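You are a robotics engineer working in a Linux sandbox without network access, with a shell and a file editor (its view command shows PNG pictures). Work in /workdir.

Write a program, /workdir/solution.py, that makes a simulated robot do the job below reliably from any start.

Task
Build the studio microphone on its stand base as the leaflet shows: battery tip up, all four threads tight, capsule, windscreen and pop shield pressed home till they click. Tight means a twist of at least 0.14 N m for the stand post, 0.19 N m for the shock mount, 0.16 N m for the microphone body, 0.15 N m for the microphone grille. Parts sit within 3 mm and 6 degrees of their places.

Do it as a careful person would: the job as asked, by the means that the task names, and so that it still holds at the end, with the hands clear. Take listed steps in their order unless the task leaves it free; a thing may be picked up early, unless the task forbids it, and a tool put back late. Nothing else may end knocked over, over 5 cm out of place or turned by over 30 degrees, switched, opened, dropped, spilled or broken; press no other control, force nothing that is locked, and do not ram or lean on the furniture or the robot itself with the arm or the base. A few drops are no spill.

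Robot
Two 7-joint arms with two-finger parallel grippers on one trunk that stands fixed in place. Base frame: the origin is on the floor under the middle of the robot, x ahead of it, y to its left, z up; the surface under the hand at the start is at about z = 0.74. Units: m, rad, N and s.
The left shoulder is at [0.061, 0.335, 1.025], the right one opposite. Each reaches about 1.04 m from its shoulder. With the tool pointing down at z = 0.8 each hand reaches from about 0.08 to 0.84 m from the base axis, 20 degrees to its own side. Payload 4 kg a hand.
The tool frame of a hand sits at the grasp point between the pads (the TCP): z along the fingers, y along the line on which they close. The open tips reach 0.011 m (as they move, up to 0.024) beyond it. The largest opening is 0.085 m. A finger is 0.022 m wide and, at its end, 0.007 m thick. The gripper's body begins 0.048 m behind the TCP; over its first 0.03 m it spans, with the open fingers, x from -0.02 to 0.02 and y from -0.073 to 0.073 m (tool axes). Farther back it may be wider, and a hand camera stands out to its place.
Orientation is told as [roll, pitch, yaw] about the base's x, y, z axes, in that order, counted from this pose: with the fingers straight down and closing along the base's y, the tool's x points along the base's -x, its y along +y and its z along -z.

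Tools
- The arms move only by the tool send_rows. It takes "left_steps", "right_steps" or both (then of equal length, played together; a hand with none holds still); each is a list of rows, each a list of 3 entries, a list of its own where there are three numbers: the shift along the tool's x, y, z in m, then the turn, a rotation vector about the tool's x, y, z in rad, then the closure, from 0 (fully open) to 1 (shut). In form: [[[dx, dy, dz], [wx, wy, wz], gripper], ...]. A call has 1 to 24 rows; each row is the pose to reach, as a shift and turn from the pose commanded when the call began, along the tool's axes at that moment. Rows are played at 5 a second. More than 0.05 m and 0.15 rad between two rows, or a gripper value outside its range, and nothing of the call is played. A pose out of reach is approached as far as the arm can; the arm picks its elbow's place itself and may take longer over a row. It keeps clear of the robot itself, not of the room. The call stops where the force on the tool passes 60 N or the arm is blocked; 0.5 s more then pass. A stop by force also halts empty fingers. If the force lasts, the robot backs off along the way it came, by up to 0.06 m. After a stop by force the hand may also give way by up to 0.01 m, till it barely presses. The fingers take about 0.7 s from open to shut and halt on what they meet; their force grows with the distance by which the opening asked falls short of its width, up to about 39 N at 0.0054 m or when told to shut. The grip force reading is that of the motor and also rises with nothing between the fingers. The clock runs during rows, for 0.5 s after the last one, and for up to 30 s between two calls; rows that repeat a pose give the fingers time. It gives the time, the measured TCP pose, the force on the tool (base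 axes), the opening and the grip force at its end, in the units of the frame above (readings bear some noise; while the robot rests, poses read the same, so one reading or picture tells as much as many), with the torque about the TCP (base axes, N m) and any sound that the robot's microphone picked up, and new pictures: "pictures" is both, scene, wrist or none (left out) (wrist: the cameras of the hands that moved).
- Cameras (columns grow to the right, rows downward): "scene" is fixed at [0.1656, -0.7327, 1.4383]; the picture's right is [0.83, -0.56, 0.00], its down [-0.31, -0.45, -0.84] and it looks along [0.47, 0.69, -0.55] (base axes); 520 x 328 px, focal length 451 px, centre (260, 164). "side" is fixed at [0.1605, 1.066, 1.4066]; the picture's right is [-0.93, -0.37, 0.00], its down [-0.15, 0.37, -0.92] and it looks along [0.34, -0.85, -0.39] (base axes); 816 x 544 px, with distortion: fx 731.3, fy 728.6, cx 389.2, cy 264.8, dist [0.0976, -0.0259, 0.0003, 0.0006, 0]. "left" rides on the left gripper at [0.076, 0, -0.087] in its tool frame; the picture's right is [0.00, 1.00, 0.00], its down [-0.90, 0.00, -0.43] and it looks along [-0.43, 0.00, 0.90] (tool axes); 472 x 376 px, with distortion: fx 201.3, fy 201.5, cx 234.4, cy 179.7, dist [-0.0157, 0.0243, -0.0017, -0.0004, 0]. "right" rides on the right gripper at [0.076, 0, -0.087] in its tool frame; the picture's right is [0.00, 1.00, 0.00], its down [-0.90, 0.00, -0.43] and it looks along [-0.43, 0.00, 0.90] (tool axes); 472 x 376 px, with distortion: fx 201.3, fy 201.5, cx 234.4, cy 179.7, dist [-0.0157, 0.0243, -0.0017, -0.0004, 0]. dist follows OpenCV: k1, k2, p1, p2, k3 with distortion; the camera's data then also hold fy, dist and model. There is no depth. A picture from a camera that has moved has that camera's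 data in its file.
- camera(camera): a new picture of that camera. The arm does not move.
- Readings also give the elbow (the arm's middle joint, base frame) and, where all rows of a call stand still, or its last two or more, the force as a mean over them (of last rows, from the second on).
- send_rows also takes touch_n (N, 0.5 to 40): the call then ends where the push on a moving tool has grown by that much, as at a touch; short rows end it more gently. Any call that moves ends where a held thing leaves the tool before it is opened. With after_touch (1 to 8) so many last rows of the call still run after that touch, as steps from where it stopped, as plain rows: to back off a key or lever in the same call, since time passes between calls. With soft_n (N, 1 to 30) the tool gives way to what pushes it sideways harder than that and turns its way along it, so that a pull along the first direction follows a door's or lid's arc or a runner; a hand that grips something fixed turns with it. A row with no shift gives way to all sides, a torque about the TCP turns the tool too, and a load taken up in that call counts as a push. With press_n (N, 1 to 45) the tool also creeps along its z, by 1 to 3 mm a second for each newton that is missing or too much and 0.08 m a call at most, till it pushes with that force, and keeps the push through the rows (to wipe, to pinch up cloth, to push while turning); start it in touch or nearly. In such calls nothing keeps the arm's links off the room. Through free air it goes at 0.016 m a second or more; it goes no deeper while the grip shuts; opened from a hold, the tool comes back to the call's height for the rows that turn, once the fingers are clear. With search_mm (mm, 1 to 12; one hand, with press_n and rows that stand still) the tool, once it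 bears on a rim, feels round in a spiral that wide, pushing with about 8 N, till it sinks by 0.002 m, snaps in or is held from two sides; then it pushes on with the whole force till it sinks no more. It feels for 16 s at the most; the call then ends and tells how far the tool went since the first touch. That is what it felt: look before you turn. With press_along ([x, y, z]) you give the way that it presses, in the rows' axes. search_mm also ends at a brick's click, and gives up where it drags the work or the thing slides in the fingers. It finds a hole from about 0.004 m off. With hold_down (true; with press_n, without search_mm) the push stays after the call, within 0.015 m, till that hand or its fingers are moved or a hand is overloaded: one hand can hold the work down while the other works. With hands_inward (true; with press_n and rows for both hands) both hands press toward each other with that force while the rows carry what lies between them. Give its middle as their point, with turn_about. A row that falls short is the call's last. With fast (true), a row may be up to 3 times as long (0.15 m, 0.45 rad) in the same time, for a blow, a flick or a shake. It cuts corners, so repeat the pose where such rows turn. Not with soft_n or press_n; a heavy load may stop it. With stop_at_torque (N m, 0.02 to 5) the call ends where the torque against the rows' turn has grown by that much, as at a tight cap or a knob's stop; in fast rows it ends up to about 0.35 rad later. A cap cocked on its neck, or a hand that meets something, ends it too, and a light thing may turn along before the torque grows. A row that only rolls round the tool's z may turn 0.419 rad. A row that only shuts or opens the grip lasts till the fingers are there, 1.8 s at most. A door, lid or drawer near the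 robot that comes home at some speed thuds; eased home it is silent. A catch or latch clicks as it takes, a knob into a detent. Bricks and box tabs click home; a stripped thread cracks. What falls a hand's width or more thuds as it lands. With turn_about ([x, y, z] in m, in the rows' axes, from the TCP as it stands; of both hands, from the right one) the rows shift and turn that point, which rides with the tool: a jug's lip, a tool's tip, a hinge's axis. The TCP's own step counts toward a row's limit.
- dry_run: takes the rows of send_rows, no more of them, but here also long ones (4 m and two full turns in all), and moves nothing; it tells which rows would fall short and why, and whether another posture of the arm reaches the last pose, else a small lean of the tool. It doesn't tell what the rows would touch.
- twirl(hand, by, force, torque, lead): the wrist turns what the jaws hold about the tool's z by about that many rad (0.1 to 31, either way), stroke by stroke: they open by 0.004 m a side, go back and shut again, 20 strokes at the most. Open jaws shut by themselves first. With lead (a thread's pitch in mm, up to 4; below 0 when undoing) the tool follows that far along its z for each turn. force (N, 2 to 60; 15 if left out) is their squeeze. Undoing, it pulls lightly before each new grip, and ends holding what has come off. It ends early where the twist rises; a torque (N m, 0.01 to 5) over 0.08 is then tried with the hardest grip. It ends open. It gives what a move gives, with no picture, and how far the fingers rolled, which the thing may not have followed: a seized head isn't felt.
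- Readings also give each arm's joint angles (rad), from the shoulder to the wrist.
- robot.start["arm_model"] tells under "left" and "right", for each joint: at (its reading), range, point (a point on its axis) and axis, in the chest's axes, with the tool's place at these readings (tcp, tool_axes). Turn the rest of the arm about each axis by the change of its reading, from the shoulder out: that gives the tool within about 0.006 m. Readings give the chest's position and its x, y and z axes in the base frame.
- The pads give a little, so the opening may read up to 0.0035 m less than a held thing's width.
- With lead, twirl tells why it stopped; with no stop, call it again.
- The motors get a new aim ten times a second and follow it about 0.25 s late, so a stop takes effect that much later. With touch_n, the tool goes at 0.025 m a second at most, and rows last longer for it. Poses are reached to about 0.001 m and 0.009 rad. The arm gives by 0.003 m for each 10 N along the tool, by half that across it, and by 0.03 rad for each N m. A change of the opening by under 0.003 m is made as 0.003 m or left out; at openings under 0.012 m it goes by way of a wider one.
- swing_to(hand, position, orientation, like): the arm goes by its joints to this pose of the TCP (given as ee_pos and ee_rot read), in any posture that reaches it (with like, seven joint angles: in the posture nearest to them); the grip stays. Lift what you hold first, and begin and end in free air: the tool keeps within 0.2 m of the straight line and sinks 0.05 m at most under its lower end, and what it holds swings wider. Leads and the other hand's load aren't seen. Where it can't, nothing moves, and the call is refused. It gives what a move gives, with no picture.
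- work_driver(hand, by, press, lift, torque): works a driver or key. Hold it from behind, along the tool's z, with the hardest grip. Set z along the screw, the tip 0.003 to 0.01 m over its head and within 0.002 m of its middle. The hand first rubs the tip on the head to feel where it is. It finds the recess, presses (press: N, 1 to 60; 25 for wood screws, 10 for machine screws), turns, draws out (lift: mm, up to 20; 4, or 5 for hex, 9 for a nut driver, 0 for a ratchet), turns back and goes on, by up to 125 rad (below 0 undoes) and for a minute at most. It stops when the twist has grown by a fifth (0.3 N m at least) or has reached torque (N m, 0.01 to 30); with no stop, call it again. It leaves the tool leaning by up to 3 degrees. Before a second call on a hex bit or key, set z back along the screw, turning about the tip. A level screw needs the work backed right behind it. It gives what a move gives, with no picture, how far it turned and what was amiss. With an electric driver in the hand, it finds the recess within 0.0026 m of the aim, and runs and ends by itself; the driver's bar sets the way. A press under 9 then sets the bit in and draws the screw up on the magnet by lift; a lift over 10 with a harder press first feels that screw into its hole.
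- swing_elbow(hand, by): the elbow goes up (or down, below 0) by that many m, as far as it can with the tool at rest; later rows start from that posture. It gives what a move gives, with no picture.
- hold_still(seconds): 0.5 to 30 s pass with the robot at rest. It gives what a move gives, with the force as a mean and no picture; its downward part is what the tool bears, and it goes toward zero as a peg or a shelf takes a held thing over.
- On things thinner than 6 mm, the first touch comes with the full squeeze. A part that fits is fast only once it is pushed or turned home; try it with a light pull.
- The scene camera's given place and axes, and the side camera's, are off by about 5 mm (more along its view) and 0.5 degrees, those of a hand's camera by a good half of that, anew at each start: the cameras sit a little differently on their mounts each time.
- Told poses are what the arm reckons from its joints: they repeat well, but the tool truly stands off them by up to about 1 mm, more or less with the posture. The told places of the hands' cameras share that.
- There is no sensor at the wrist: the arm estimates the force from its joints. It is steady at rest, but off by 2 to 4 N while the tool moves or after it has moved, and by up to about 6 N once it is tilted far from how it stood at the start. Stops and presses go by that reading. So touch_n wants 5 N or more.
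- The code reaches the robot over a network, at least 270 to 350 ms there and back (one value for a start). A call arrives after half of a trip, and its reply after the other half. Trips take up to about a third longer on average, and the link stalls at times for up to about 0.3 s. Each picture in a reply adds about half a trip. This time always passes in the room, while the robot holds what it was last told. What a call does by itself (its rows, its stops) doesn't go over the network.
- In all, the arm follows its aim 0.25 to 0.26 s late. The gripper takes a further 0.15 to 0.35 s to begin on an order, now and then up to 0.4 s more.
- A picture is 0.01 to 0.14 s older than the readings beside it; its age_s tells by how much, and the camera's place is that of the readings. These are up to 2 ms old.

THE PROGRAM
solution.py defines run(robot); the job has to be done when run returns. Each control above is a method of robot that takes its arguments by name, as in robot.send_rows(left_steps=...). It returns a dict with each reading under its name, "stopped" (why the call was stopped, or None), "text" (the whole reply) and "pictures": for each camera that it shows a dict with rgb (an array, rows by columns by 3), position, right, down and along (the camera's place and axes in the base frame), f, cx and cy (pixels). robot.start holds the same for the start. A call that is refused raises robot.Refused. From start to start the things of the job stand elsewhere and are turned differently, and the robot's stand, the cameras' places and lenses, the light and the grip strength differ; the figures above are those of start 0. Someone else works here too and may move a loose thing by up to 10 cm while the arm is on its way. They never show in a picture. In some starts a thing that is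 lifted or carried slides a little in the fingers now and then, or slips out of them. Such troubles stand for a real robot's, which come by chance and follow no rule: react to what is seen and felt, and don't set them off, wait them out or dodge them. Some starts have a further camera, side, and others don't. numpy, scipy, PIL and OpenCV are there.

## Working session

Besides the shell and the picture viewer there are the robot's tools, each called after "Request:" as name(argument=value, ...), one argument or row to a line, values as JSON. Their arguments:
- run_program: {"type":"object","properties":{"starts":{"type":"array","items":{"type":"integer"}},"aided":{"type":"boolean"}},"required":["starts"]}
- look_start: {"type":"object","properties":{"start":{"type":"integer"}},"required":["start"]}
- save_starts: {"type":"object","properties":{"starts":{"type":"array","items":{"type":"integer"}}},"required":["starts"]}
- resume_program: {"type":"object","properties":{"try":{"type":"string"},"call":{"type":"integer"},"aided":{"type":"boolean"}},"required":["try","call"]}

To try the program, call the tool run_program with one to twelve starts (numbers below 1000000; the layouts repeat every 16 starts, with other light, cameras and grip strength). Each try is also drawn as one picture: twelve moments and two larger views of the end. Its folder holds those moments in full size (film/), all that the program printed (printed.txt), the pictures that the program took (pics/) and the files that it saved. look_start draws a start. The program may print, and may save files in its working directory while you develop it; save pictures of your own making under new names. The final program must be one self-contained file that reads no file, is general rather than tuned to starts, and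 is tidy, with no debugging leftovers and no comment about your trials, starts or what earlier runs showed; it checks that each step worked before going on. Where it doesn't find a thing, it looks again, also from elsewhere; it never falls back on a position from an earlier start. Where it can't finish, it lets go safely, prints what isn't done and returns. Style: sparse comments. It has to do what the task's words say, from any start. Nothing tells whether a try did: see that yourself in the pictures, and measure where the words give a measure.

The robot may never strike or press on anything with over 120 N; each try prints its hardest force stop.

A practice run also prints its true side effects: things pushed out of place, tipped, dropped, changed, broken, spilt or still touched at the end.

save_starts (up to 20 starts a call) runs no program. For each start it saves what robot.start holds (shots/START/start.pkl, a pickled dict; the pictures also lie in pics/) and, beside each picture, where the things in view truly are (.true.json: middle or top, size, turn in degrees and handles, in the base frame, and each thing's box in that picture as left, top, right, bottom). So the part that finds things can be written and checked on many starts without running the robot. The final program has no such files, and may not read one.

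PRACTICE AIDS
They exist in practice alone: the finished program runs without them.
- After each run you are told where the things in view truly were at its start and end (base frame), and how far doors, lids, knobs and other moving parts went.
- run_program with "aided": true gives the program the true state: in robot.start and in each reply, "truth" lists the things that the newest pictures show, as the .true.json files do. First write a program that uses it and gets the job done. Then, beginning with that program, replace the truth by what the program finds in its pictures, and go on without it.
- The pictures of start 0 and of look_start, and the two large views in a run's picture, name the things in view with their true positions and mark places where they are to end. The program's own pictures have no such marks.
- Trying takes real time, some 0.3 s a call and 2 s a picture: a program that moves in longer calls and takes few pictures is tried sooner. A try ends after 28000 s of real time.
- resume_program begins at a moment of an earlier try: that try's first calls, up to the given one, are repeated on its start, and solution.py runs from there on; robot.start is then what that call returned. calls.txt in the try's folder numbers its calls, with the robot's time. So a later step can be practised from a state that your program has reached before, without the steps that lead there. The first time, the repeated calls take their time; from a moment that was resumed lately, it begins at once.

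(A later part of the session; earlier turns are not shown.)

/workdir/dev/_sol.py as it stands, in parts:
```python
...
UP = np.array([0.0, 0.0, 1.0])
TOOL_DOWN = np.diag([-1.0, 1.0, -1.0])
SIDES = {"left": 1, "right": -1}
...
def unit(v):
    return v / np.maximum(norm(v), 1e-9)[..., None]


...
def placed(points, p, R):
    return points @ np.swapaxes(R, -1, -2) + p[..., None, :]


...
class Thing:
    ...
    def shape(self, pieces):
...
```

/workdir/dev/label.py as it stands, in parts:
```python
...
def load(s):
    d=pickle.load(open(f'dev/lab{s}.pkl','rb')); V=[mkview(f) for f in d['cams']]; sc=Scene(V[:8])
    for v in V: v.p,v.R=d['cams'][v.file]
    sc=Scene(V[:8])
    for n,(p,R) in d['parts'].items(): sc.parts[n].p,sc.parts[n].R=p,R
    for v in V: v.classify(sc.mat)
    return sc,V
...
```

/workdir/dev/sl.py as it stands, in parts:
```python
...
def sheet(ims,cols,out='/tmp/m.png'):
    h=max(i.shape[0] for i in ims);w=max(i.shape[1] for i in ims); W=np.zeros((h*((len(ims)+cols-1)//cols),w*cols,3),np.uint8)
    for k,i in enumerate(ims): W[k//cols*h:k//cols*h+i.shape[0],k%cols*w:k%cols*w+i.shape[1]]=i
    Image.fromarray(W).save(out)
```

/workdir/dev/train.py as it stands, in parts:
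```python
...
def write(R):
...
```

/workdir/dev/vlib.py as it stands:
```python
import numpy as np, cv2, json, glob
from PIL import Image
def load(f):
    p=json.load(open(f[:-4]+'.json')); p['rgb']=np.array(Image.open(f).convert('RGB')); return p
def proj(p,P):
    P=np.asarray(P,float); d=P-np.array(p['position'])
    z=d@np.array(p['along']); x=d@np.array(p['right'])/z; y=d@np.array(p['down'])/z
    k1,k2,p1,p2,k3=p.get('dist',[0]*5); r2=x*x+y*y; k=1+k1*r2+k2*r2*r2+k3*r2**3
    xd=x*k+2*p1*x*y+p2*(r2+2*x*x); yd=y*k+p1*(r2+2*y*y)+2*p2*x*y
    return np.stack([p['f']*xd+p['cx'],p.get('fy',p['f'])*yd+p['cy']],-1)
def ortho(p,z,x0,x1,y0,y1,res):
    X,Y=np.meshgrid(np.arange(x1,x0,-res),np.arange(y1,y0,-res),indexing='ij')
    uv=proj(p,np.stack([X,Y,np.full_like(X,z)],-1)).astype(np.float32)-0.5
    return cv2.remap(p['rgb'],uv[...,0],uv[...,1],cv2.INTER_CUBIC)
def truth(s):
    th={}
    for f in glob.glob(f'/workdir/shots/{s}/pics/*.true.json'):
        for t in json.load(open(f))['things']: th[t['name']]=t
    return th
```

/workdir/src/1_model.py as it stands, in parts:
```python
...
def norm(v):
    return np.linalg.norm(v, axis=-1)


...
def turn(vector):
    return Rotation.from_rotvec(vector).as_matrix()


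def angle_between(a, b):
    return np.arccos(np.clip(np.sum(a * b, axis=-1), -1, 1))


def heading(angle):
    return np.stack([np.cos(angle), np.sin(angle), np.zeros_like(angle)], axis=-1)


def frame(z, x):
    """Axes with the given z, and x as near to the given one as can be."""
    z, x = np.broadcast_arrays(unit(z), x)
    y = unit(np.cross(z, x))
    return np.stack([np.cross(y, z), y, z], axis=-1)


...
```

```bash
cd /workdir
cat > src/5_arm.py <<'E'


# ---------------------------------------------------------------- arms

WIDEST = 0.085
CAMERA_PLACE, CAMERA_ALONG = np.array([0.076, 0.0, -0.087]), unit(np.array([-0.43, 0.0, 0.903]))

# Rows of x, y, z in the tool's axes and a radius; a finger's are from the inner edge of its tip.
FINGER = np.array([(x * side, y, z, 0) for side in (-1, 0, 1) for x, y, z in (
    (11, 0, 0), (11, 7, 0), (11, 0, -18), (11, 8, -14), (11, 0, -36), (12, 15, -24),
    (14, 20, -38), (20, 31, -50), (20, 31, -64))]) / 1000
PALM = np.array([(0, y, -68, 21) for y in (-45, -22, 0, 22, 45)]
                + [(0, 0, z, 42) for z in (-100, -125)]
                + [(0, 0, z, 52) for z in (-160, -200, -240, -280, -320)]
                + [(83, 0, -100, 24), (60, 0, -120, 16), (-55, 0, -128, 24)]
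                + [(56, y, -158, 24) for y in (-28, 0, 28)]) / 1000


def tip_reach(gap):
    return np.sqrt(0.0575 ** 2 - (gap / 2 - 0.0057) ** 2) - 0.033


def hand_spheres(gap):
    """The hand as spheres in its tool axes, for one opening or an array of them."""
    gap = np.asarray(gap, float)[..., None, None]
    finger = FINGER + gap / 2 * [0, 1, 0, 0] + tip_reach(gap) * [0, 0, 1, 0]
    palm = np.broadcast_to(PALM, (*finger.shape[:-2], *PALM.shape))
    return np.concatenate([finger, finger * [1, -1, 1, 1], palm], axis=-2)
E
cat > dev/t3.py <<'E'
from sl import *
ims=[]
for s in(0,3,10,12,5,7):
    d=pickle.load(open(f'shots/{s}/start.pkl','rb'))
    if 'side' not in d['pictures']: continue
    p=d['pictures']['side']; P=np.array(d['left_ee_pos']); R=Rotation.from_euler('xyz',d['left_ee_rot']).as_matrix()@TOOL_DOWN
    H=hand_spheres(.085); W=placed(H[:,:3],P,R); uv=vlib.proj(p,W); z=(W-p['position'])@np.array(p['along']); c=vlib.proj(p,P-R[:,2]*.09); sc=3.5
    im=cv2.warpAffine(p['rgb'],np.array([[sc,0,sc*(105-c[0])+sc/2],[0,sc,sc*(115-c[1])+sc/2]]),(735,805),flags=cv2.INTER_CUBIC)
    for q,r in zip((uv-c+[105,115])*sc,H[:,3]*p['f']/z*sc): cv2.circle(im,tuple(q.astype(int)),max(2,int(r)),(0,255,255),1)
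    ims.append(im)
sheet(ims[:2],2); print(np.array(d['arm_model']['left']['range']).T, np.array(d['arm_model']['right']['range']).T,np.array(d['arm_model']['left']['point']).round(3),np.array(d['arm_model']['left']['axis']).round(2),np.array(d['arm_model']['right']['axis']).round(2))
E
python dev/t3.py
```

```text
[[-3.05433 -2.19911 -3.05433  0.03491 -3.05433 -2.04204 -3.05433]
 [ 3.05433  2.19911  3.05433  2.53073  3.05433  2.04204  3.05433]] [[-3.05433 -2.19911 -3.05433  0.03491 -3.05433 -2.04204 -3.05433]
 [ 3.05433  2.19911  3.05433  2.53073  3.05433  2.04204  3.05433]] [[ 0.06   0.33  -0.128]
 [ 0.062  0.335  0.   ]
 [ 0.14   0.3    0.192]
 [ 0.211  0.255  0.386]
 [ 0.372  0.125  0.409]
 [ 0.456  0.061  0.42 ]
 [ 0.456  0.061  0.253]] [[ 0.    0.   -1.  ]
 [ 0.47  0.88  0.  ]
 [ 0.36 -0.19  0.92]
 [ 0.61  0.79 -0.07]
 [ 0.79 -0.6   0.11]
 [ 0.61  0.8   0.  ]
 [-0.    0.   -1.  ]] [[ 0.    0.    1.  ]
 [ 0.8   0.6   0.  ]
 [-0.31  0.41 -0.86]
 [-0.51  0.69  0.51]
 [-0.83 -0.55 -0.08]
 [-0.55  0.83 -0.  ]
 [-0.   -0.    1.  ]]
```

View /tmp/m.png

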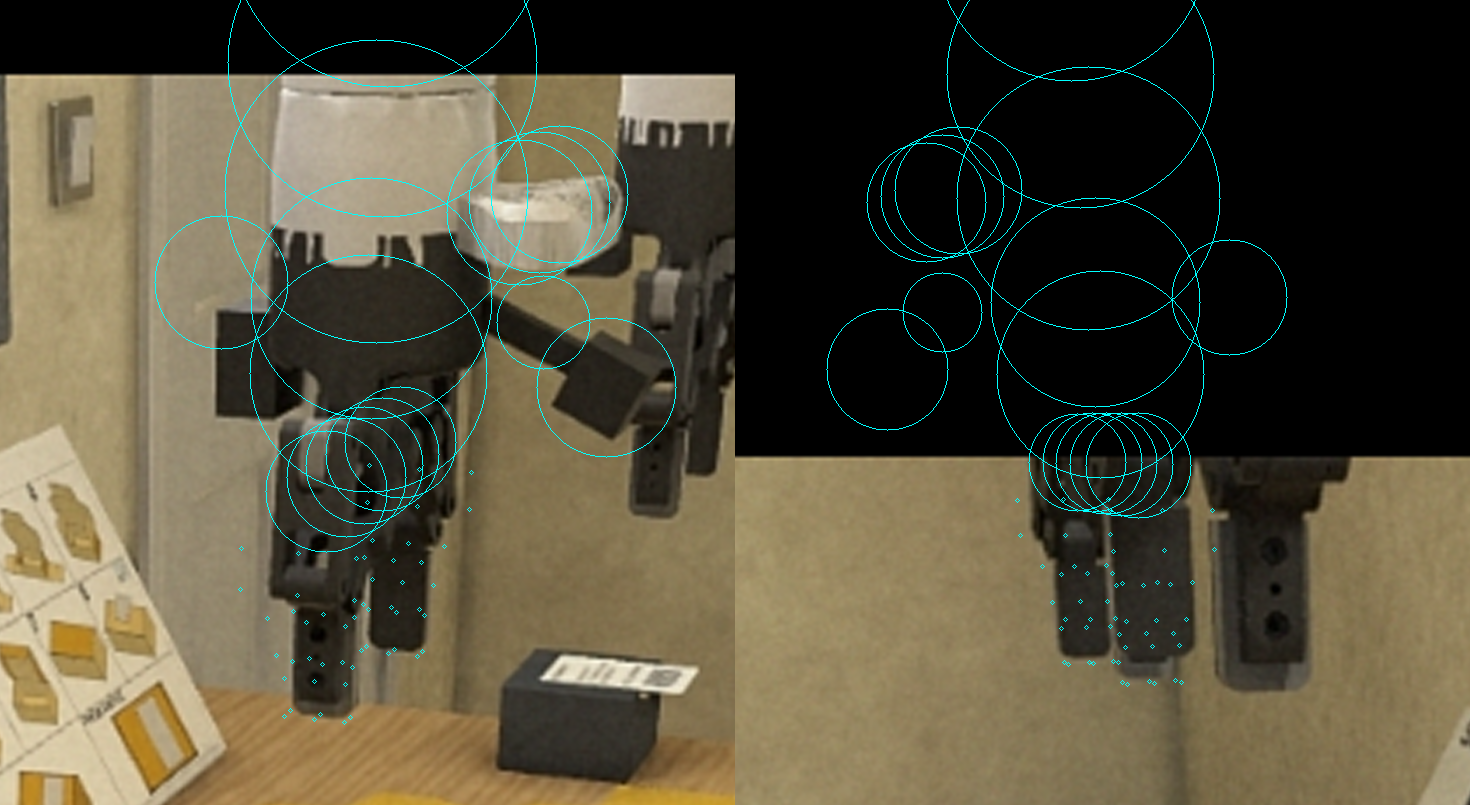

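```bash
cd /workdir && python - <<'E'
s=open('src/5_arm.py').read()
s=s.replace("(14, 20, -38), (20, 31, -50), (20, 31, -64))]","(14, 20, -38), (14, 31, -50), (14, 31, -64), (20, 10, -56))]")
s=s.replace("[(83, 0, -100, 24), (60, 0, -120, 16), (-55, 0, -128, 24)]","[(82, 0, -97, 23), (56, 0, -114, 12), (-41, 0, -94, 21), (-41, 0, -112, 21)]").replace("(56, y, -158, 24)","(62, y, -155, 24)")
s+='''

def glide(R0, R1, shares, winding=0):
    """Orientations from R0 to R1: the tool's z swings the short way, the tool rolls about it."""
    axis = unit(np.cross(R0[:, 2], R1[:, 2])) * angle_between(R0[:, 2], R1[:, 2])
    rest = (turn(axis) @ R0).T @ R1
    roll = np.arctan2(rest[1, 0], rest[0, 0]) + 2 * np.pi * winding
    return turn(np.outer(shares, axis)) @ R0 @ turn(np.outer(shares, UP * roll))


class Arm:
    def __init__(self, robot, hand):
        self.robot, self.hand, self.side = robot, hand, SIDES[hand]
        model, chest = robot.start["arm_model"][hand], np.array(robot.start["chest position"])
        self.zero, self.limits = np.array(model["at"]), np.array(model["range"]).T
        self.pivots, self.axes = np.array(model["point"]) + chest, unit(np.array(model["axis"]))
        self.tcp = np.array(model["tcp"]) + chest
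        self.tool = Rotation.from_matrix(np.array(model["tool_axes"]).T).as_matrix()
        self.correction = np.zeros(6)
        self.closure = 0.0
        self.load = None
        self.read(robot.start)

    def read(self, reply):
        self.p = np.array(reply[f"{self.hand}_ee_pos"])
        self.R = Rotation.from_euler("xyz", reply[f"{self.hand}_ee_rot"]).as_matrix() @ TOOL_DOWN
        self.q = np.array(reply[f"{self.hand}_joint angles"])
        self.gap = reply[f"{self.hand}_finger_gap"]
        self.force = np.array(reply[f"{self.hand}_ft_force"])
        self.torque = np.array(reply[f"{self.hand}_ft_torque"])
        self.stopped, self.text = reply.get("stopped") or "", reply.get("text", "")
        return reply

    def kinematics(self, q):
        """Tool poses and Jacobians for a batch of joint angles."""
        R, shift = np.tile(np.eye(3), (len(q), 1, 1)), np.zeros((len(q), 3))
        pivots, axes = np.empty((2, len(q), 7, 3))
        for i in range(7):
            pivots[:, i], axes[:, i] = R @ self.pivots[i] + shift, R @ self.axes[i]
            R = R @ turn(np.outer(q[:, i] - self.zero[i], self.axes[i]))
            shift = pivots[:, i] - R @ self.pivots[i]
        p = R @ self.tcp + shift
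        jacobian = np.concatenate([np.cross(axes, p[:, None] - pivots), 0.3 * axes], axis=2)
        return p, R @ self.tool, jacobian.transpose(0, 2, 1)

    def solve(self, p, R, near=None, rounds=25):
        """Joint angles for a batch of poses, and their strain: 0 easy, over 1 out of reach."""
        if near is None:
            way = p - 0.3 * R[:, :, 2] - self.pivots[1]
            q = np.tile([0, 0.5, 0, 1.5, 0, 1.1, 0], (len(p), 1))
            q[:, 0] = self.axes[0, 2] * np.arctan2(way[:, 1], way[:, 0])
            rest = self.kinematics(q)[1].transpose(0, 2, 1) @ R
            q[:, 6] = np.arctan2(rest[:, 1, 0], rest[:, 0, 0]) * (self.axes[6] @ self.tool[:, 2])
        else:
            q = np.broadcast_to(near, (len(p), 7)).copy()
        low, high = self.limits - [[0] * 6 + [9], [0] * 6 + [-9]]
        for _ in range(rounds):
            at, axes, jacobian = self.kinematics(q)
            error = np.c_[p - at, 0.3 * Rotation.from_matrix(R @ axes.transpose(0, 2, 1)).as_rotvec()]
            transposed = jacobian.transpose(0, 2, 1)
            inverse = transposed @ np.linalg.inv(jacobian @ transposed + 2e-4 * np.eye(6))
            wish = (0.3 * (np.clip(q, low + 0.5, high - 0.5) - q) - q * [0, 0, 0.1, 0, 0, 0, 0])
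            step = wish + (inverse @ (error[..., None] - jacobian @ wish[..., None]))[..., 0]
            q = np.clip(q + step / np.maximum(1, np.abs(step).max(axis=1) / 0.4)[:, None], low, high)
        if near is None:
            q[:, 6] = (q[:, 6] + np.pi) % (2 * np.pi) - np.pi
        room = np.c_[q - self.limits[0], self.limits[1] - q, q[:, 3] - 0.25, q[:, 5] - 0.05]
        strain = np.maximum(0, 1 - room / 0.45) ** 2 * 1.7
        return q, strain.max(axis=1) + np.maximum(0, norm(error) - 0.002) / 0.003

    def play(self, ps, Rs, **options):
        """Send the tool through these poses; False if a call was stopped."""
        for first in range(0, len(ps), 24):
            shifts = (ps[first:first + 24] - self.p) @ self.R
            turns = Rotation.from_matrix(self.R.T @ Rs[first:first + 24]).as_rotvec()
            rows = [[s, t, self.closure] for s, t in zip(shifts.tolist(), turns.tolist())]
            self.read(self.robot.send_rows(**{f"{self.hand}_steps": rows}, **options))
            if self.stopped:
                return False
        return True
'''
open('src/5_arm.py','w').write(s)
E
cat > dev/t4.py <<'E'
from sl import *
class RB: pass
rb=RB(); rb.start=pickle.load(open('shots/10/start.pkl','rb'))
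A={h:Arm(rb,h) for h in SIDES}
for h,a in A.items():
    t=time.time(); print(h,a.solve(a.p[None],a.R[None]),a.q,time.time()-t)
def tilted(az,a,cam): 
    u=heading(np.radians(np.asarray(az,float))); a=np.radians(a); return frame(-np.cos(a)*UP-np.sin(a)*u,cam*(u*np.cos(a)-UP*np.sin(a)))
np.set_printoptions(linewidth=200,suppress=True)
for s in range(16):
    T=vlib.truth(s)['pop shield']; p=np.array([T['centre'][0]-.008,T['centre'][1],.795]); o=[]
    for h,a in A.items():
        for al in(55,65):
            R=tilted([T['yaw']-90],al,-1); o.append([min(9,round(a.solve((p+d)[None],R)[1][0],1)) for d in(-.06*R[0,:,2],0,UP*.05)])
    print(s,p[:2].round(2),np.array(o).ravel())
az=np.arange(-180,180,30); print(az)
for h,a in A.items():
  for x,y in((.35,0),(.48,0),(.35,.16*a.side),(.48,.16*a.side)):
    t=time.time(); print(h,x,y,np.minimum(9,a.solve(np.tile([x,y,.78],(12,1)),tilted(az,60,-1))[1]).round(1),np.minimum(9,a.solve(np.tile([x,y,.76],(12,1)),tilted(az,30,1))[1]).round(1))
E
python dev/t4.py
```

```text
left (array([[ 3.67143104e-01,  1.66097898e-01,  6.14226340e-05,
         1.35273635e+00, -7.49961126e-05,  1.62260020e+00,
         2.77645889e+00]]), array([0.24873186])) [-0.016  0.199 -0.492  1.339  0.094  1.628  2.681] 0.0043756961822509766
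right (array([[ 4.08723232e-01,  2.09815063e-01, -4.24436206e-04,
         1.45288530e+00, -9.91126004e-04,  1.47618274e+00,
         2.73248277e+00]]), array([0.1378732])) [-0.154  0.295 -0.777  1.431  0.204  1.497  2.525] 0.004150867462158203
0 [0.68 0.26] [9. 9. 9. 9. 9. 9. 0. 0. 0. 0. 0. 0.]
1 [0.57 0.18] [9. 9. 9. 9. 9. 9. 0. 0. 0. 0. 0. 0.]
2 [0.66 0.21] [9. 9. 9. 9. 9. 9. 0. 0. 0. 0. 0. 0.]
3 [0.58 0.08] [8.2 8.8 7.3 9.  9.  9.  0.7 1.5 0.7 1.3 2.  1.6]
4 [0.63 0.3 ] [9.  9.  9.  9.  9.  9.  0.  0.7 0.5 0.  0.4 0.2]
5 [0.56 0.25] [9. 9. 9. 9. 9. 9. 0. 0. 0. 0. 0. 0.]
6 [0.55 0.13] [9.  9.  8.5 9.  9.  9.  0.3 1.1 0.3 0.5 1.5 1. ]
7 [0.69 0.12] [8.4 8.3 6.8 9.  9.  9.  0.3 0.5 0.2 1.  1.1 0.8]
8 [0.61 0.11] [7.7 8.2 6.8 9.  9.  9.  1.3 1.7 1.1 2.2 2.3 2.1]
9 [0.58 0.08] [7.9 8.6 7.1 9.  9.  9.  0.9 1.7 0.9 1.6 2.1 1.9]
10 [0.56 0.21] [9. 9. 9. 9. 9. 9. 0. 0. 0. 0. 0. 0.]
11 [0.63 0.12] [9.  9.  8.1 9.  9.  9.  0.2 0.6 0.2 0.7 1.2 0.7]
12 [0.67 0.28] [9.  9.  9.  9.  9.  9.  0.  0.1 0.  0.  0.  0. ]
13 [0.63 0.13] [9.  9.  9.  9.  9.  9.  0.  0.  0.  0.  0.1 0. ]
14 [0.64 0.16] [9.  9.  7.8 9.  9.  9.  0.5 0.6 0.3 1.3 1.3 1. ]
15 [0.67 0.3 ] [9.  9.  9.  9.  9.  9.  0.  1.1 0.9 0.  0.5 0.3]
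[-180 -150 -120  -90  -60  -30    0   30   60   90  120  150]
left 0.35 0 [2.  0.1 0.  0.7 9.  9.  0.4 0.  0.3 5.1 9.  9. ] [1.7 0.  0.  0.  0.  0.  0.  0.  0.  2.9 7.7 6.7]
left 0.48 0 [4.6 0.  0.  9.  9.  9.  9.  0.3 0.  0.4 9.  9. ] [1.4 0.  0.  0.  0.  0.1 0.  0.  0.  0.2 3.3 4.3]
left 0.35 0.16 [9.  1.7 0.6 0.4 0.8 2.4 0.8 0.5 0.6 1.7 9.  9. ] [9.  1.7 0.  0.  0.  0.  0.  0.  0.  1.9 9.  9. ]
left 0.48 0.16 [9.  2.2 0.  0.  1.3 9.  9.  0.3 0.  0.3 6.1 9. ] [5.6 1.  0.  0.  0.  0.  0.  0.  0.  0.  3.1 7.4]
right 0.35 0 [2.3 9.  9.  5.1 0.3 0.  0.4 9.  9.  0.7 0.  0.1] [1.7 6.7 7.7 2.9 0.  0.  0.  0.  0.  0.  0.  0. ]
right 0.48 0 [4.6 9.  9.  0.4 0.  0.3 9.  9.  9.  9.  0.  0. ] [1.4 4.3 3.3 0.2 0.  0.  0.  0.1 0.  0.  0.  0. ]
right 0.35 -0.16 [9.  9.  9.  1.7 0.6 0.5 0.8 2.4 0.8 0.4 0.6 1.7] [9.  9.  9.  1.9 0.  0.  0.  0.  0.  0.  0.  1.7]
right 0.48 -0.16 [9.  9.  6.1 0.3 0.  0.3 9.  9.  1.3 0.  0.  2.2] [5.6 7.3 3.1 0.  0.  0.  0.  0.  0.  0.  0.  1. ]
```

```bash
cd /workdir; ls; wc -l src/*.py; cat src/1_model.py
```

```text
dev
pics
runs
shots
solution.py
src
start0
surv
  175 src/1_model.py
   37 src/2_colours.py
  128 src/3_vision.py
  131 src/4_scene.py
  108 src/5_arm.py
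  579 total
"""Build the studio microphone on its stand base.

The wrist cameras find the parts by fitting solid models to the colours they see. The base is
set flat on the free strip of desk; each part is stood up, taken from above, and screwed or
pressed onto it. Lengths are in metres, except in the tables of shapes, which are in mm.
"""
from dataclasses import dataclass

import cv2
import numpy as np
from scipy.spatial.transform import Rotation

DESK, MAT = 0.740, 0.752
UP = np.array([0.0, 0.0, 1.0])
TOOL_DOWN = np.diag([-1.0, 1.0, -1.0])
SIDES = {"left": 1, "right": -1}


class Trouble(Exception):
    """A step did not work."""


# ---------------------------------------------------------------- geometry

def norm(v):
    return np.linalg.norm(v, axis=-1)


def unit(v):
    return v / np.maximum(norm(v), 1e-9)[..., None]


def turn(vector):
    return Rotation.from_rotvec(vector).as_matrix()


def angle_between(a, b):
    return np.arccos(np.clip(np.sum(a * b, axis=-1), -1, 1))


def heading(angle):
    return np.stack([np.cos(angle), np.sin(angle), np.zeros_like(angle)], axis=-1)


def frame(z, x):
    """Axes with the given z, and x as near to the given one as can be."""
    z, x = np.broadcast_arrays(unit(z), x)
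    y = unit(np.cross(z, x))
    return np.stack([np.cross(y, z), y, z], axis=-1)


def placed(points, p, R):
    return points @ np.swapaxes(R, -1, -2) + p[..., None, :]


def grid(*axes):
    return np.stack(np.meshgrid(*axes, indexing="ij"), axis=-1).reshape(-1, len(axes))


def climb(score, steps, halvings):
    """Pattern search from zero; score takes a batch of parameter vectors."""
    best = np.zeros(len(steps))
    top = score(best[None])[0]
    moves = np.concatenate([np.diag(steps), -np.diag(steps)])
    for _ in range(halvings + 1):
        for _ in range(12):
            gains = score(best + moves) - top
            if gains.max() <= 0:
                break
            joint = best + moves.T @ np.maximum(gains, 0) / gains.max()
            joint_gain = score(joint[None])[0] - top
            best = joint if joint_gain > gains.max() else best + moves[gains.argmax()]
            top += max(joint_gain, gains.max())
        moves = moves / 2
    return best, top


# ---------------------------------------------------------------- shapes

(UNKNOWN, WOOD, TEAL, PAPER, GREY, BLACK, CORD, STEEL, BRASS, GOLD, WHITE, GREEN, MESH,
 FOAM) = range(14)


class Piece:
    """A convex solid of one material: an upright cylinder, or a box if it has half sizes."""

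    def __init__(self, material, low, high, size, top=None, at=(0, 0), across=False):
        self.material, self.round = material, np.isscalar(size)
        self.centre = np.array([*at, (low + high) / 2]) / 1000
        self.axes = np.eye(3)[:, [1, 2, 0]] if across else np.eye(3)
        self.half = np.array([*np.broadcast_to(size, 2), (high - low) / 2]) / 1000
        if self.round:
            outline = heading(np.linspace(0, 2 * np.pi, 40 if size > 30 else 20, endpoint=False))
        else:
            outline = grid([-1, 1], [-1, 1], [0])
        taper = 1 if top is None else top / size
        self.ends = (outline - UP) * self.half, (outline * taper + UP) * self.half

    def points(self, spacing=1.0):
        share = np.linspace(0, 1, 2 + int(2 * self.half[2] / spacing))[:, None, None]
        points = (self.ends[0] * (1 - share) + self.ends[1] * share).reshape(-1, 3)
        return placed(points, self.centre, self.axes)

    def distance(self, points):
        q = np.abs((points - self.centre) @ self.axes)
        if self.round:
            q[..., 0], q[..., 1] = np.hypot(q[..., 0], q[..., 1]), -1
        q -= self.half
        return norm(np.maximum(q, 0)) + np.minimum(q.max(axis=-1), 0)


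class Thing:
    """Pieces stacked along z from the thing's bottom; p and R place it, p is None if lost."""

    def __init__(self, name, pieces):
        self.name, self.p, self.R = name, None, np.eye(3)
        self.shape(pieces)

    def shape(self, pieces):
        self.pieces = pieces
        corners = [piece.points() for piece in pieces]
        self.corners = np.concatenate(corners)
        self.cuts = np.cumsum([0] + [len(c) for c in corners])
        self.levels = np.array([piece.centre[2] for piece in pieces])
        self.solids = [piece for piece in pieces if piece.half[2] > 0]
        self.skin = np.concatenate([piece.points(0.008) for piece in self.solids])
        self.length = self.corners[:, 2].max()
        self.radius = norm(self.corners[:, :2]).max()
        self.round = all(piece.round for piece in pieces)

    @property
    def axis(self):
        return self.R[:, 2]

    @property
    def middle(self):
        return self.p + self.axis * self.length / 2

    def distance(self, points):
        """Signed distance of points; beyond a few centimetres only a lower bound."""
        result = norm(points - self.middle) - np.hypot(self.radius, self.length / 2)
        near = result < 0.04
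        local = (points[near] - self.p) @ self.R
        result[near] = np.min([piece.distance(local) for piece in self.solids], axis=0)
        return result


SOCKET_REACH = 0.054
SHAPES = {
    "base": [Piece(GREY, 0, 12, 69.5), Piece(GREY, 12, 26, 13), Piece(STEEL, 26, 36, 4.7),
             Piece(BLACK, 12, 34, (8, 11), at=(54, 0)), Piece(STEEL, 34, 34, (8, 11), at=(54, 0)),
             Piece(BLACK, 34.1, 34.1, (2.5, 5.5), at=(54, 0))],
    "post": [Piece(BLACK, 0, 0, 5), Piece(STEEL, 0, 42, 11), Piece(STEEL, 42, 52, 4.7)],
    "shock mount": [Piece(BLACK, 0, 11, 20), Piece(BLACK, 11, 34, 27.3), Piece(CORD, 34, 34, 25),
                    Piece(BLACK, 34.1, 34.1, 17)],
    "body": [Piece(STEEL, 0, 19, 13.5), Piece(BRASS, 19, 40, 22), Piece(BLACK, 40, 43, 22),
             Piece(BRASS, 43, 68, 22), Piece(GOLD, 68, 78, 18), Piece(BLACK, 78, 78, 7.5)],
    "battery": [Piece(GREEN, 0, 36, 7), Piece(WHITE, 36, 50, 7)],
    "capsule": [Piece(BLACK, 0, 0, 6), Piece(WHITE, 0, 22, 13.2), Piece(GOLD, 22, 34, 12)],
    "grille": [Piece(BLACK, 0, 0, 18.5), Piece(STEEL, 0, 11, 20.7), Piece(MESH, 11, 48, 21.4),
               Piece(MESH, 48, 56, 21.4, top=12)],
    "windscreen": [Piece(FOAM, 0, 45, 28.5), Piece(FOAM, 45, 55, 28.5, top=23)],
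    "pop shield": [Piece(STEEL, 0, 18, (2.5, 5.5)), Piece(BLACK, 18, 58, (6, 8)),
                   Piece(BLACK, 58, 138, 3), Piece(BLACK, 174, 182, 40, across=True)],
}

# The mat's own axes: x from its front edge toward the leaflet, y to the left, z from its top.
MAT_HALF_WIDTH = 0.275
LEAFLET_FOOT, LEAFLET_HALF_WIDTH, LEAFLET_LEAN = 0.25, 0.215, np.radians(32)
HOLDER = np.array([0.124, 0.228, 0.0])
FIXTURES = {
    "small ring": ((0.035, -0.126, 0), [Piece(WHITE, 0, 16, 12), Piece(BLACK, 16, 16, 7)]),
    "large ring": ((0.115, 0.129, 0), [Piece(WHITE, 0, 16, 20.5), Piece(TEAL, 16, 16, 14)]),
    "holder": (HOLDER, [Piece(WHITE, 0, 17, (10, 14))]),
}
```

```bash
cd /workdir; cat src/3_vision.py; cat src/4_scene.py
```

```text
FINGER_OUTLINE = np.array([(0, 306), (86, 306), (63, 238), (66, 207), (82, 207), (114, 223),
                           (146, 260), (192, 268), (240, 288), (240, 380), (0, 380)])


class View:
    """A wrist picture taken with open fingers, undistorted, with the odds of each material."""

    def __init__(self, picture, correction):
        self.focal = np.array([picture["f"], picture.get("fy", picture["f"])])
        self.centre = np.array([picture["cx"], picture["cy"]]) - 0.5
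        axes = np.column_stack([picture["right"], picture["down"], picture["along"]])
        self.p = np.array(picture["position"]) + axes @ correction[:3]
        self.R = axes @ turn(correction[3:])
        matrix = np.eye(3)
        matrix[:2] = np.column_stack([np.diag(self.focal), self.centre])
        lens = np.array(picture.get("dist", [0.0] * 5))
        rgb = np.ascontiguousarray(picture["rgb"], dtype=np.uint8)
        self.size = np.array(rgb.shape[1::-1])
        seen = np.full(rgb.shape[:2], 255, np.uint8)
        for side in (-1, 1):
            cv2.fillPoly(seen, [(FINGER_OUTLINE * [side, 1] + [234, 0]).astype(np.int32)], 0)
        self.seen = cv2.undistort(seen, matrix, lens) == 255
        logs = np.log(cv2.undistort(rgb, matrix, lens).astype(np.float32) + 8)
        green = logs[..., 1]
        chroma = cv2.GaussianBlur(logs @ LOG_COLOUR_AXES.T, (0, 0), 0.7)
        grain = cv2.GaussianBlur(np.abs(green - cv2.GaussianBlur(green, (0, 0), 1.5)), (0, 0), 1.5)
        self.colour = np.dstack([chroma, green, np.log(grain + 0.02)])

    def project(self, points):
        local = (points - self.p) @ self.R
        return local[..., :2] / np.maximum(local[..., 2:], 1e-3) * self.focal + self.centre

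    def sample(self, image, points):
        """The image's values where the points appear, and which of them are seen at all."""
        pixels = np.rint(self.project(points)).astype(int)
        inside = np.clip(pixels, 0, self.size - 1)
        at = inside[:, 1], inside[:, 0]
        return image[at], self.seen[at] & (inside == pixels).all(axis=1)

    def classify(self, mat):
        pixels = grid(np.arange(self.size[1]), np.arange(self.size[0]))[:, ::-1]
        rays = np.c_[(pixels - self.centre) / self.focal, np.ones(len(pixels))] @ self.R.T
        self.ground = mat.backdrop(self.p, rays).reshape(self.seen.shape)
        self.balance()
        mean, spread = COLOURS[:, 3:7], COLOURS[:, 7:]
        x = self.colour.reshape(-1, 4)
        log_density = (x ** 2 @ (-0.5 / spread ** 2).T + x @ (mean / spread ** 2).T
                       - np.sum(0.5 * (mean / spread) ** 2 + np.log(spread), axis=1))
        density = np.exp(log_density - log_density.max(axis=1, keepdims=True))
        density *= np.where(self.ground.reshape(-1, 1) == WOOD, COLOURS[:, 1], COLOURS[:, 2])
        odds = density @ (COLOURS[:, :1] == np.arange(FOAM + 1)) + 1e-12
        odds = np.log(odds / odds.sum(axis=1, keepdims=True) + 0.02)
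        self.odds = odds.astype(np.float32).reshape(*self.seen.shape, -1)

    def balance(self):
        offsets = np.concatenate([self.colour[self.seen & (self.ground == material)][::7, :3] - usual
                                  for material, usual in GROUND_COLOURS.items()])
        if len(offsets) > 100:
            cast = np.median(offsets, axis=0)
            for reach in (0.25, 0.12):
                cast = np.median(offsets[norm(offsets[:, :2] - cast[:2]) <= reach], axis=0)
            self.colour[..., :3] -= np.nan_to_num(cast)

    def paint(self, thing, p, R, margin=0):
        """For each pose: a window of the picture, and 1 + the material expected in it or 0."""
        pixels = self.project(placed(thing.corners, p, R))
        low = np.clip(pixels.min(axis=1) - margin, 0, self.size).astype(int)
        high = np.clip(pixels.max(axis=1) + margin + 2, 0, self.size).astype(int)
        fixed = np.rint(np.clip(pixels - low[:, None], -2000, 2000) * 16).astype(np.int32)
        level = np.sum((self.p - p) * R[:, :, 2], axis=1)
        orders = np.argsort(-np.abs(thing.levels - level[:, None]), axis=1)
        for (u0, v0), (u1, v1), corners, order in zip(low, high, fixed, orders):
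            labels = np.zeros((v1 - v0, u1 - u0), np.uint8)
            for i in order if labels.size else ():
                hull = cv2.convexHull(corners[thing.cuts[i]:thing.cuts[i + 1]])
                cv2.fillConvexPoly(labels, hull, 1 + thing.pieces[i].material, shift=4)
            yield (slice(v0, v1), slice(u0, u1)), labels


class Mat:
    """The mat with the leaflet that leans on it."""

    def __init__(self, views):
        cells = grid(np.arange(0.25, 1.0, 0.004), np.arange(-0.7, 0.7, 0.004), [MAT])
        votes = np.zeros(len(cells))
        samples = [view.sample(view.colour[..., :2] @ [1, 0.5], cells) for view in views]
        wood = np.percentile(np.concatenate([warmth[seen] for warmth, seen in samples]), 65)
        for warmth, seen in samples:
            votes += seen * ((warmth < wood - 0.48) * 1.0 - (warmth > wood - 0.25))
        cells, votes = cells[votes != 0], np.sign(votes[votes != 0])
        near = cells[(votes > 0) & (cells[:, 0] > 0.38)]
        if len(near) < 1500:
            raise Trouble("the mat was not found")
        guess = np.array([np.percentile(near[:, 0], 10), np.median(near[:, 1]), 0.0])

        def agreement(change):
            x, y, yaw = guess + change
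            self.p, self.R = np.array([x, y, MAT]), turn(UP * yaw)
            return votes @ np.clip(0.5 - self.outside(self.local(cells)) / 0.004, 0, 1)

        best, _ = climb(lambda changes: np.array([agreement(c) for c in changes]),
                        [0.02, 0.02, 0.04], 5)
        agreement(best)
        self.leaflet_normal = np.array([-np.cos(LEAFLET_LEAN), 0, np.sin(LEAFLET_LEAN)])

    def local(self, points):
        return (points - self.p) @ self.R

    @staticmethod
    def outside(local):
        return np.maximum(-local[..., 0], np.abs(local[..., 1]) - MAT_HALF_WIDTH)

    def height(self, points):
        return np.where(self.outside(self.local(points)) < 0.001, MAT, DESK)

    def before_leaflet(self, local):
        return (local - [LEAFLET_FOOT, 0, 0]) @ self.leaflet_normal

    def backdrop(self, origin, rays):
        """The material that each ray meets where no part is in the way."""
        origin, rays = self.local(origin), rays @ self.R
        hits = origin + rays * (origin[2] / np.maximum(-rays[:, 2:], 1e-6))
        ground = np.where(self.outside(hits) < 0, TEAL, WOOD)
        ground[(hits[:, 0] < -0.25) | (hits[:, 0] > 0.48) | (np.abs(hits[:, 1]) > 0.9)] = UNKNOWN
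        closing = np.maximum(-rays @ self.leaflet_normal, 1e-6)
        hits = origin + rays * (self.before_leaflet(origin) / closing)[:, None]
        ground[(np.abs(hits[:, 1]) < LEAFLET_HALF_WIDTH) & (np.abs(hits[:, 2] - 0.135) < 0.135)] = PAPER
        return ground


class Fit:
    """Scores poses of one thing by how much better they explain the pictures than its absence."""

    def __init__(self, scene, thing, views):
        self.mat, self.thing, self.views, self.gains = scene.mat, thing, views, []
        for view in views:
            expected, taken = view.ground.copy(), np.zeros_like(view.seen)
            for other in sorted(scene.things(thing), key=lambda t: -norm(t.middle - view.p)):
                (window, labels), = view.paint(other, other.p[None], other.R[None])
                expected[window][labels > 0] = labels[labels > 0] - 1
                taken[window] |= labels > 0
            gain = np.zeros((*taken.shape, FOAM + 3), np.float32)
            gain[..., 1:-1] = view.odds - np.take_along_axis(view.odds, expected[..., None], 2)
            gain[..., -1] = -gain.max(axis=2)
            gain[taken] = np.maximum(gain[taken], 0) / 2
            gain[~view.seen] = 0
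            self.gains.append(gain)
        self.index = np.arange(taken.size).reshape(taken.shape) * (FOAM + 3)

    def evidence(self, p, R, rim=False):
        """Summed gain of each pose; with rim, less what is left unexplained just around it."""
        total = np.zeros(len(p))
        for view, gain in zip(self.views, self.gains):
            for i, (window, labels) in enumerate(view.paint(self.thing, p, R, 4 * rim)):
                if rim and labels.size:
                    near, far = (cv2.dilate(labels, np.ones((n, n), np.uint8)) for n in (3, 9))
                    labels[(far > 0) & (near == 0)] = FOAM + 2
                total[i] += gain.take(self.index[window] + labels).sum()
        return total

    def area(self, p, R):
        """The pixels that the thing would show in all the pictures together."""
        return sum(np.count_nonzero(view.seen[window] & (labels > 0)) for view in self.views
                   for window, labels in view.paint(self.thing, p[None], R[None]))

    def quality(self, p, R):
        return self.evidence(p[None], R[None], rim=True)[0] / (self.area(p, R) + 100)

    def settle(self, p, R):
        points = placed(self.thing.skin, p, R)
        return p - UP * (points[..., 2] - self.mat.height(points)).min(axis=-1)[..., None]

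    def refine(self, p, R, step=0.004, halvings=3):
        thing = self.thing
        centre = UP * thing.length / 2
        if thing.round:
            R = frame(R[:, 2], UP + [0.01, 0.003, 0])
        middle, area = p + R @ centre, self.area(p, R) + 100
        lever = max(thing.length / 2, thing.radius)

        def poses(changes):
            changes = np.pad(changes, ((0, 0), (0, thing.round)))
            turned = R @ turn(changes[:, 3:] / lever)
            rest = self.settle(middle + changes[:, :3] - turned @ centre, turned)
            return rest + UP * changes[:, 2:3], turned

        def score(changes):
            ps, Rs = poses(changes)
            height = (ps + Rs @ centre)[:, 2] + 2 * np.abs(changes[:, 2])
            return self.evidence(ps, Rs) / area - 25 * height

        best, _ = climb(score, [step] * (6 - thing.round), halvings)
        ps, Rs = poses(best[None])
        return ps[0], Rs[0]

    def postures(self):
        around = np.linspace(0, 2 * np.pi, 16, endpoint=False)
        if self.thing.name == "base":
            return turn(UP * around[:, None])
        lying = frame(heading(around), UP)
        return np.concatenate([lying, [np.eye(3), TOOL_DOWN]]) if self.thing.round else lying

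    def spots(self, cue, count=6):
        """Places on the desk where the pictures agree on a blob of the cue's size and colour."""
        along, across = np.arange(-0.27, LEAFLET_FOOT + 0.1, 0.005), np.arange(-0.6, 0.6, 0.005)
        cells = placed(grid(along, across, [0]), self.mat.p, self.mat.R)
        cells[:, 2] = self.mat.height(cells) + 1.4 * cue.half.min()
        own = [1 + piece.material for piece in self.thing.solids]
        votes, voters = np.zeros(len(cells)), np.zeros(len(cells))
        for view, gain in zip(self.views, self.gains):
            values, seen = view.sample(gain, cells)
            votes += seen * np.maximum(values[:, own].max(axis=1) + values[:, 1 + cue.material], 0)
            voters += seen
        votes = (votes / (voters + 0.5)).reshape(len(along), -1)
        blur = 0.7 * cue.half[0] / 0.005
        blobs = cv2.GaussianBlur(votes, (0, 0), blur) - cv2.GaussianBlur(votes, (0, 0), 2.5 * blur)
        peaks = np.flatnonzero(blobs == cv2.dilate(blobs, np.ones((5, 5), np.uint8)))
        return cells[peaks[np.argsort(-blobs.flat[peaks])[:count]]]

    def search(self):
        """The best fits anywhere on the desk, as (p, R), the best one first."""
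        cue = max(self.thing.solids, key=lambda piece: piece.half[0] * piece.half[1:].max())
        turns, starts = self.postures(), []
        for spot in self.spots(cue):
            ps = self.settle(spot - turns @ cue.centre, turns)
            scores = self.evidence(ps, turns, rim=True)
            starts += [(scores[i], ps[i], turns[i]) for i in np.argsort(-scores)[:3]]
        starts.sort(key=lambda start: -start[0])
        fits = [self.refine(p, R, 0.006, 1) for _, p, R in starts[:6]]
        return self.choose([self.refine(*pose) for pose in self.variants(*self.choose(fits))])

    def variants(self, p, R):
        """The pose, and others that look much like it."""
        if self.thing.name == "base":
            turns = R @ turn(UP * np.linspace(0, 2 * np.pi, 48)[:, None])
            return [(p, turns[self.evidence(np.tile(p, (48, 1)), turns).argmax()])]
        if self.thing.round:
            return [(p, R), (p + R[:, 2] * self.thing.length, R @ TOOL_DOWN)]
        return [(p, R)]

    def choose(self, poses):
        return poses[self.evidence(*map(np.array, zip(*poses)), rim=True).argmax()]


class Scene:
    """What is known of the desk: the mat, what is fixed on it, and the parts."""

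    def __init__(self, views):
        self.mat = Mat(views)
        self.parts = {name: Thing(name, pieces) for name, pieces in SHAPES.items()}
        self.fixtures = []
        for name, (place, pieces) in FIXTURES.items():
            fixture = Thing(name, pieces)
            fixture.p, fixture.R = self.mat.p + self.mat.R @ place, self.mat.R
            self.fixtures.append(fixture)

    def things(self, apart_from=None):
        return [thing for thing in (*self.fixtures, *self.parts.values())
                if thing is not apart_from and thing.p is not None]
```

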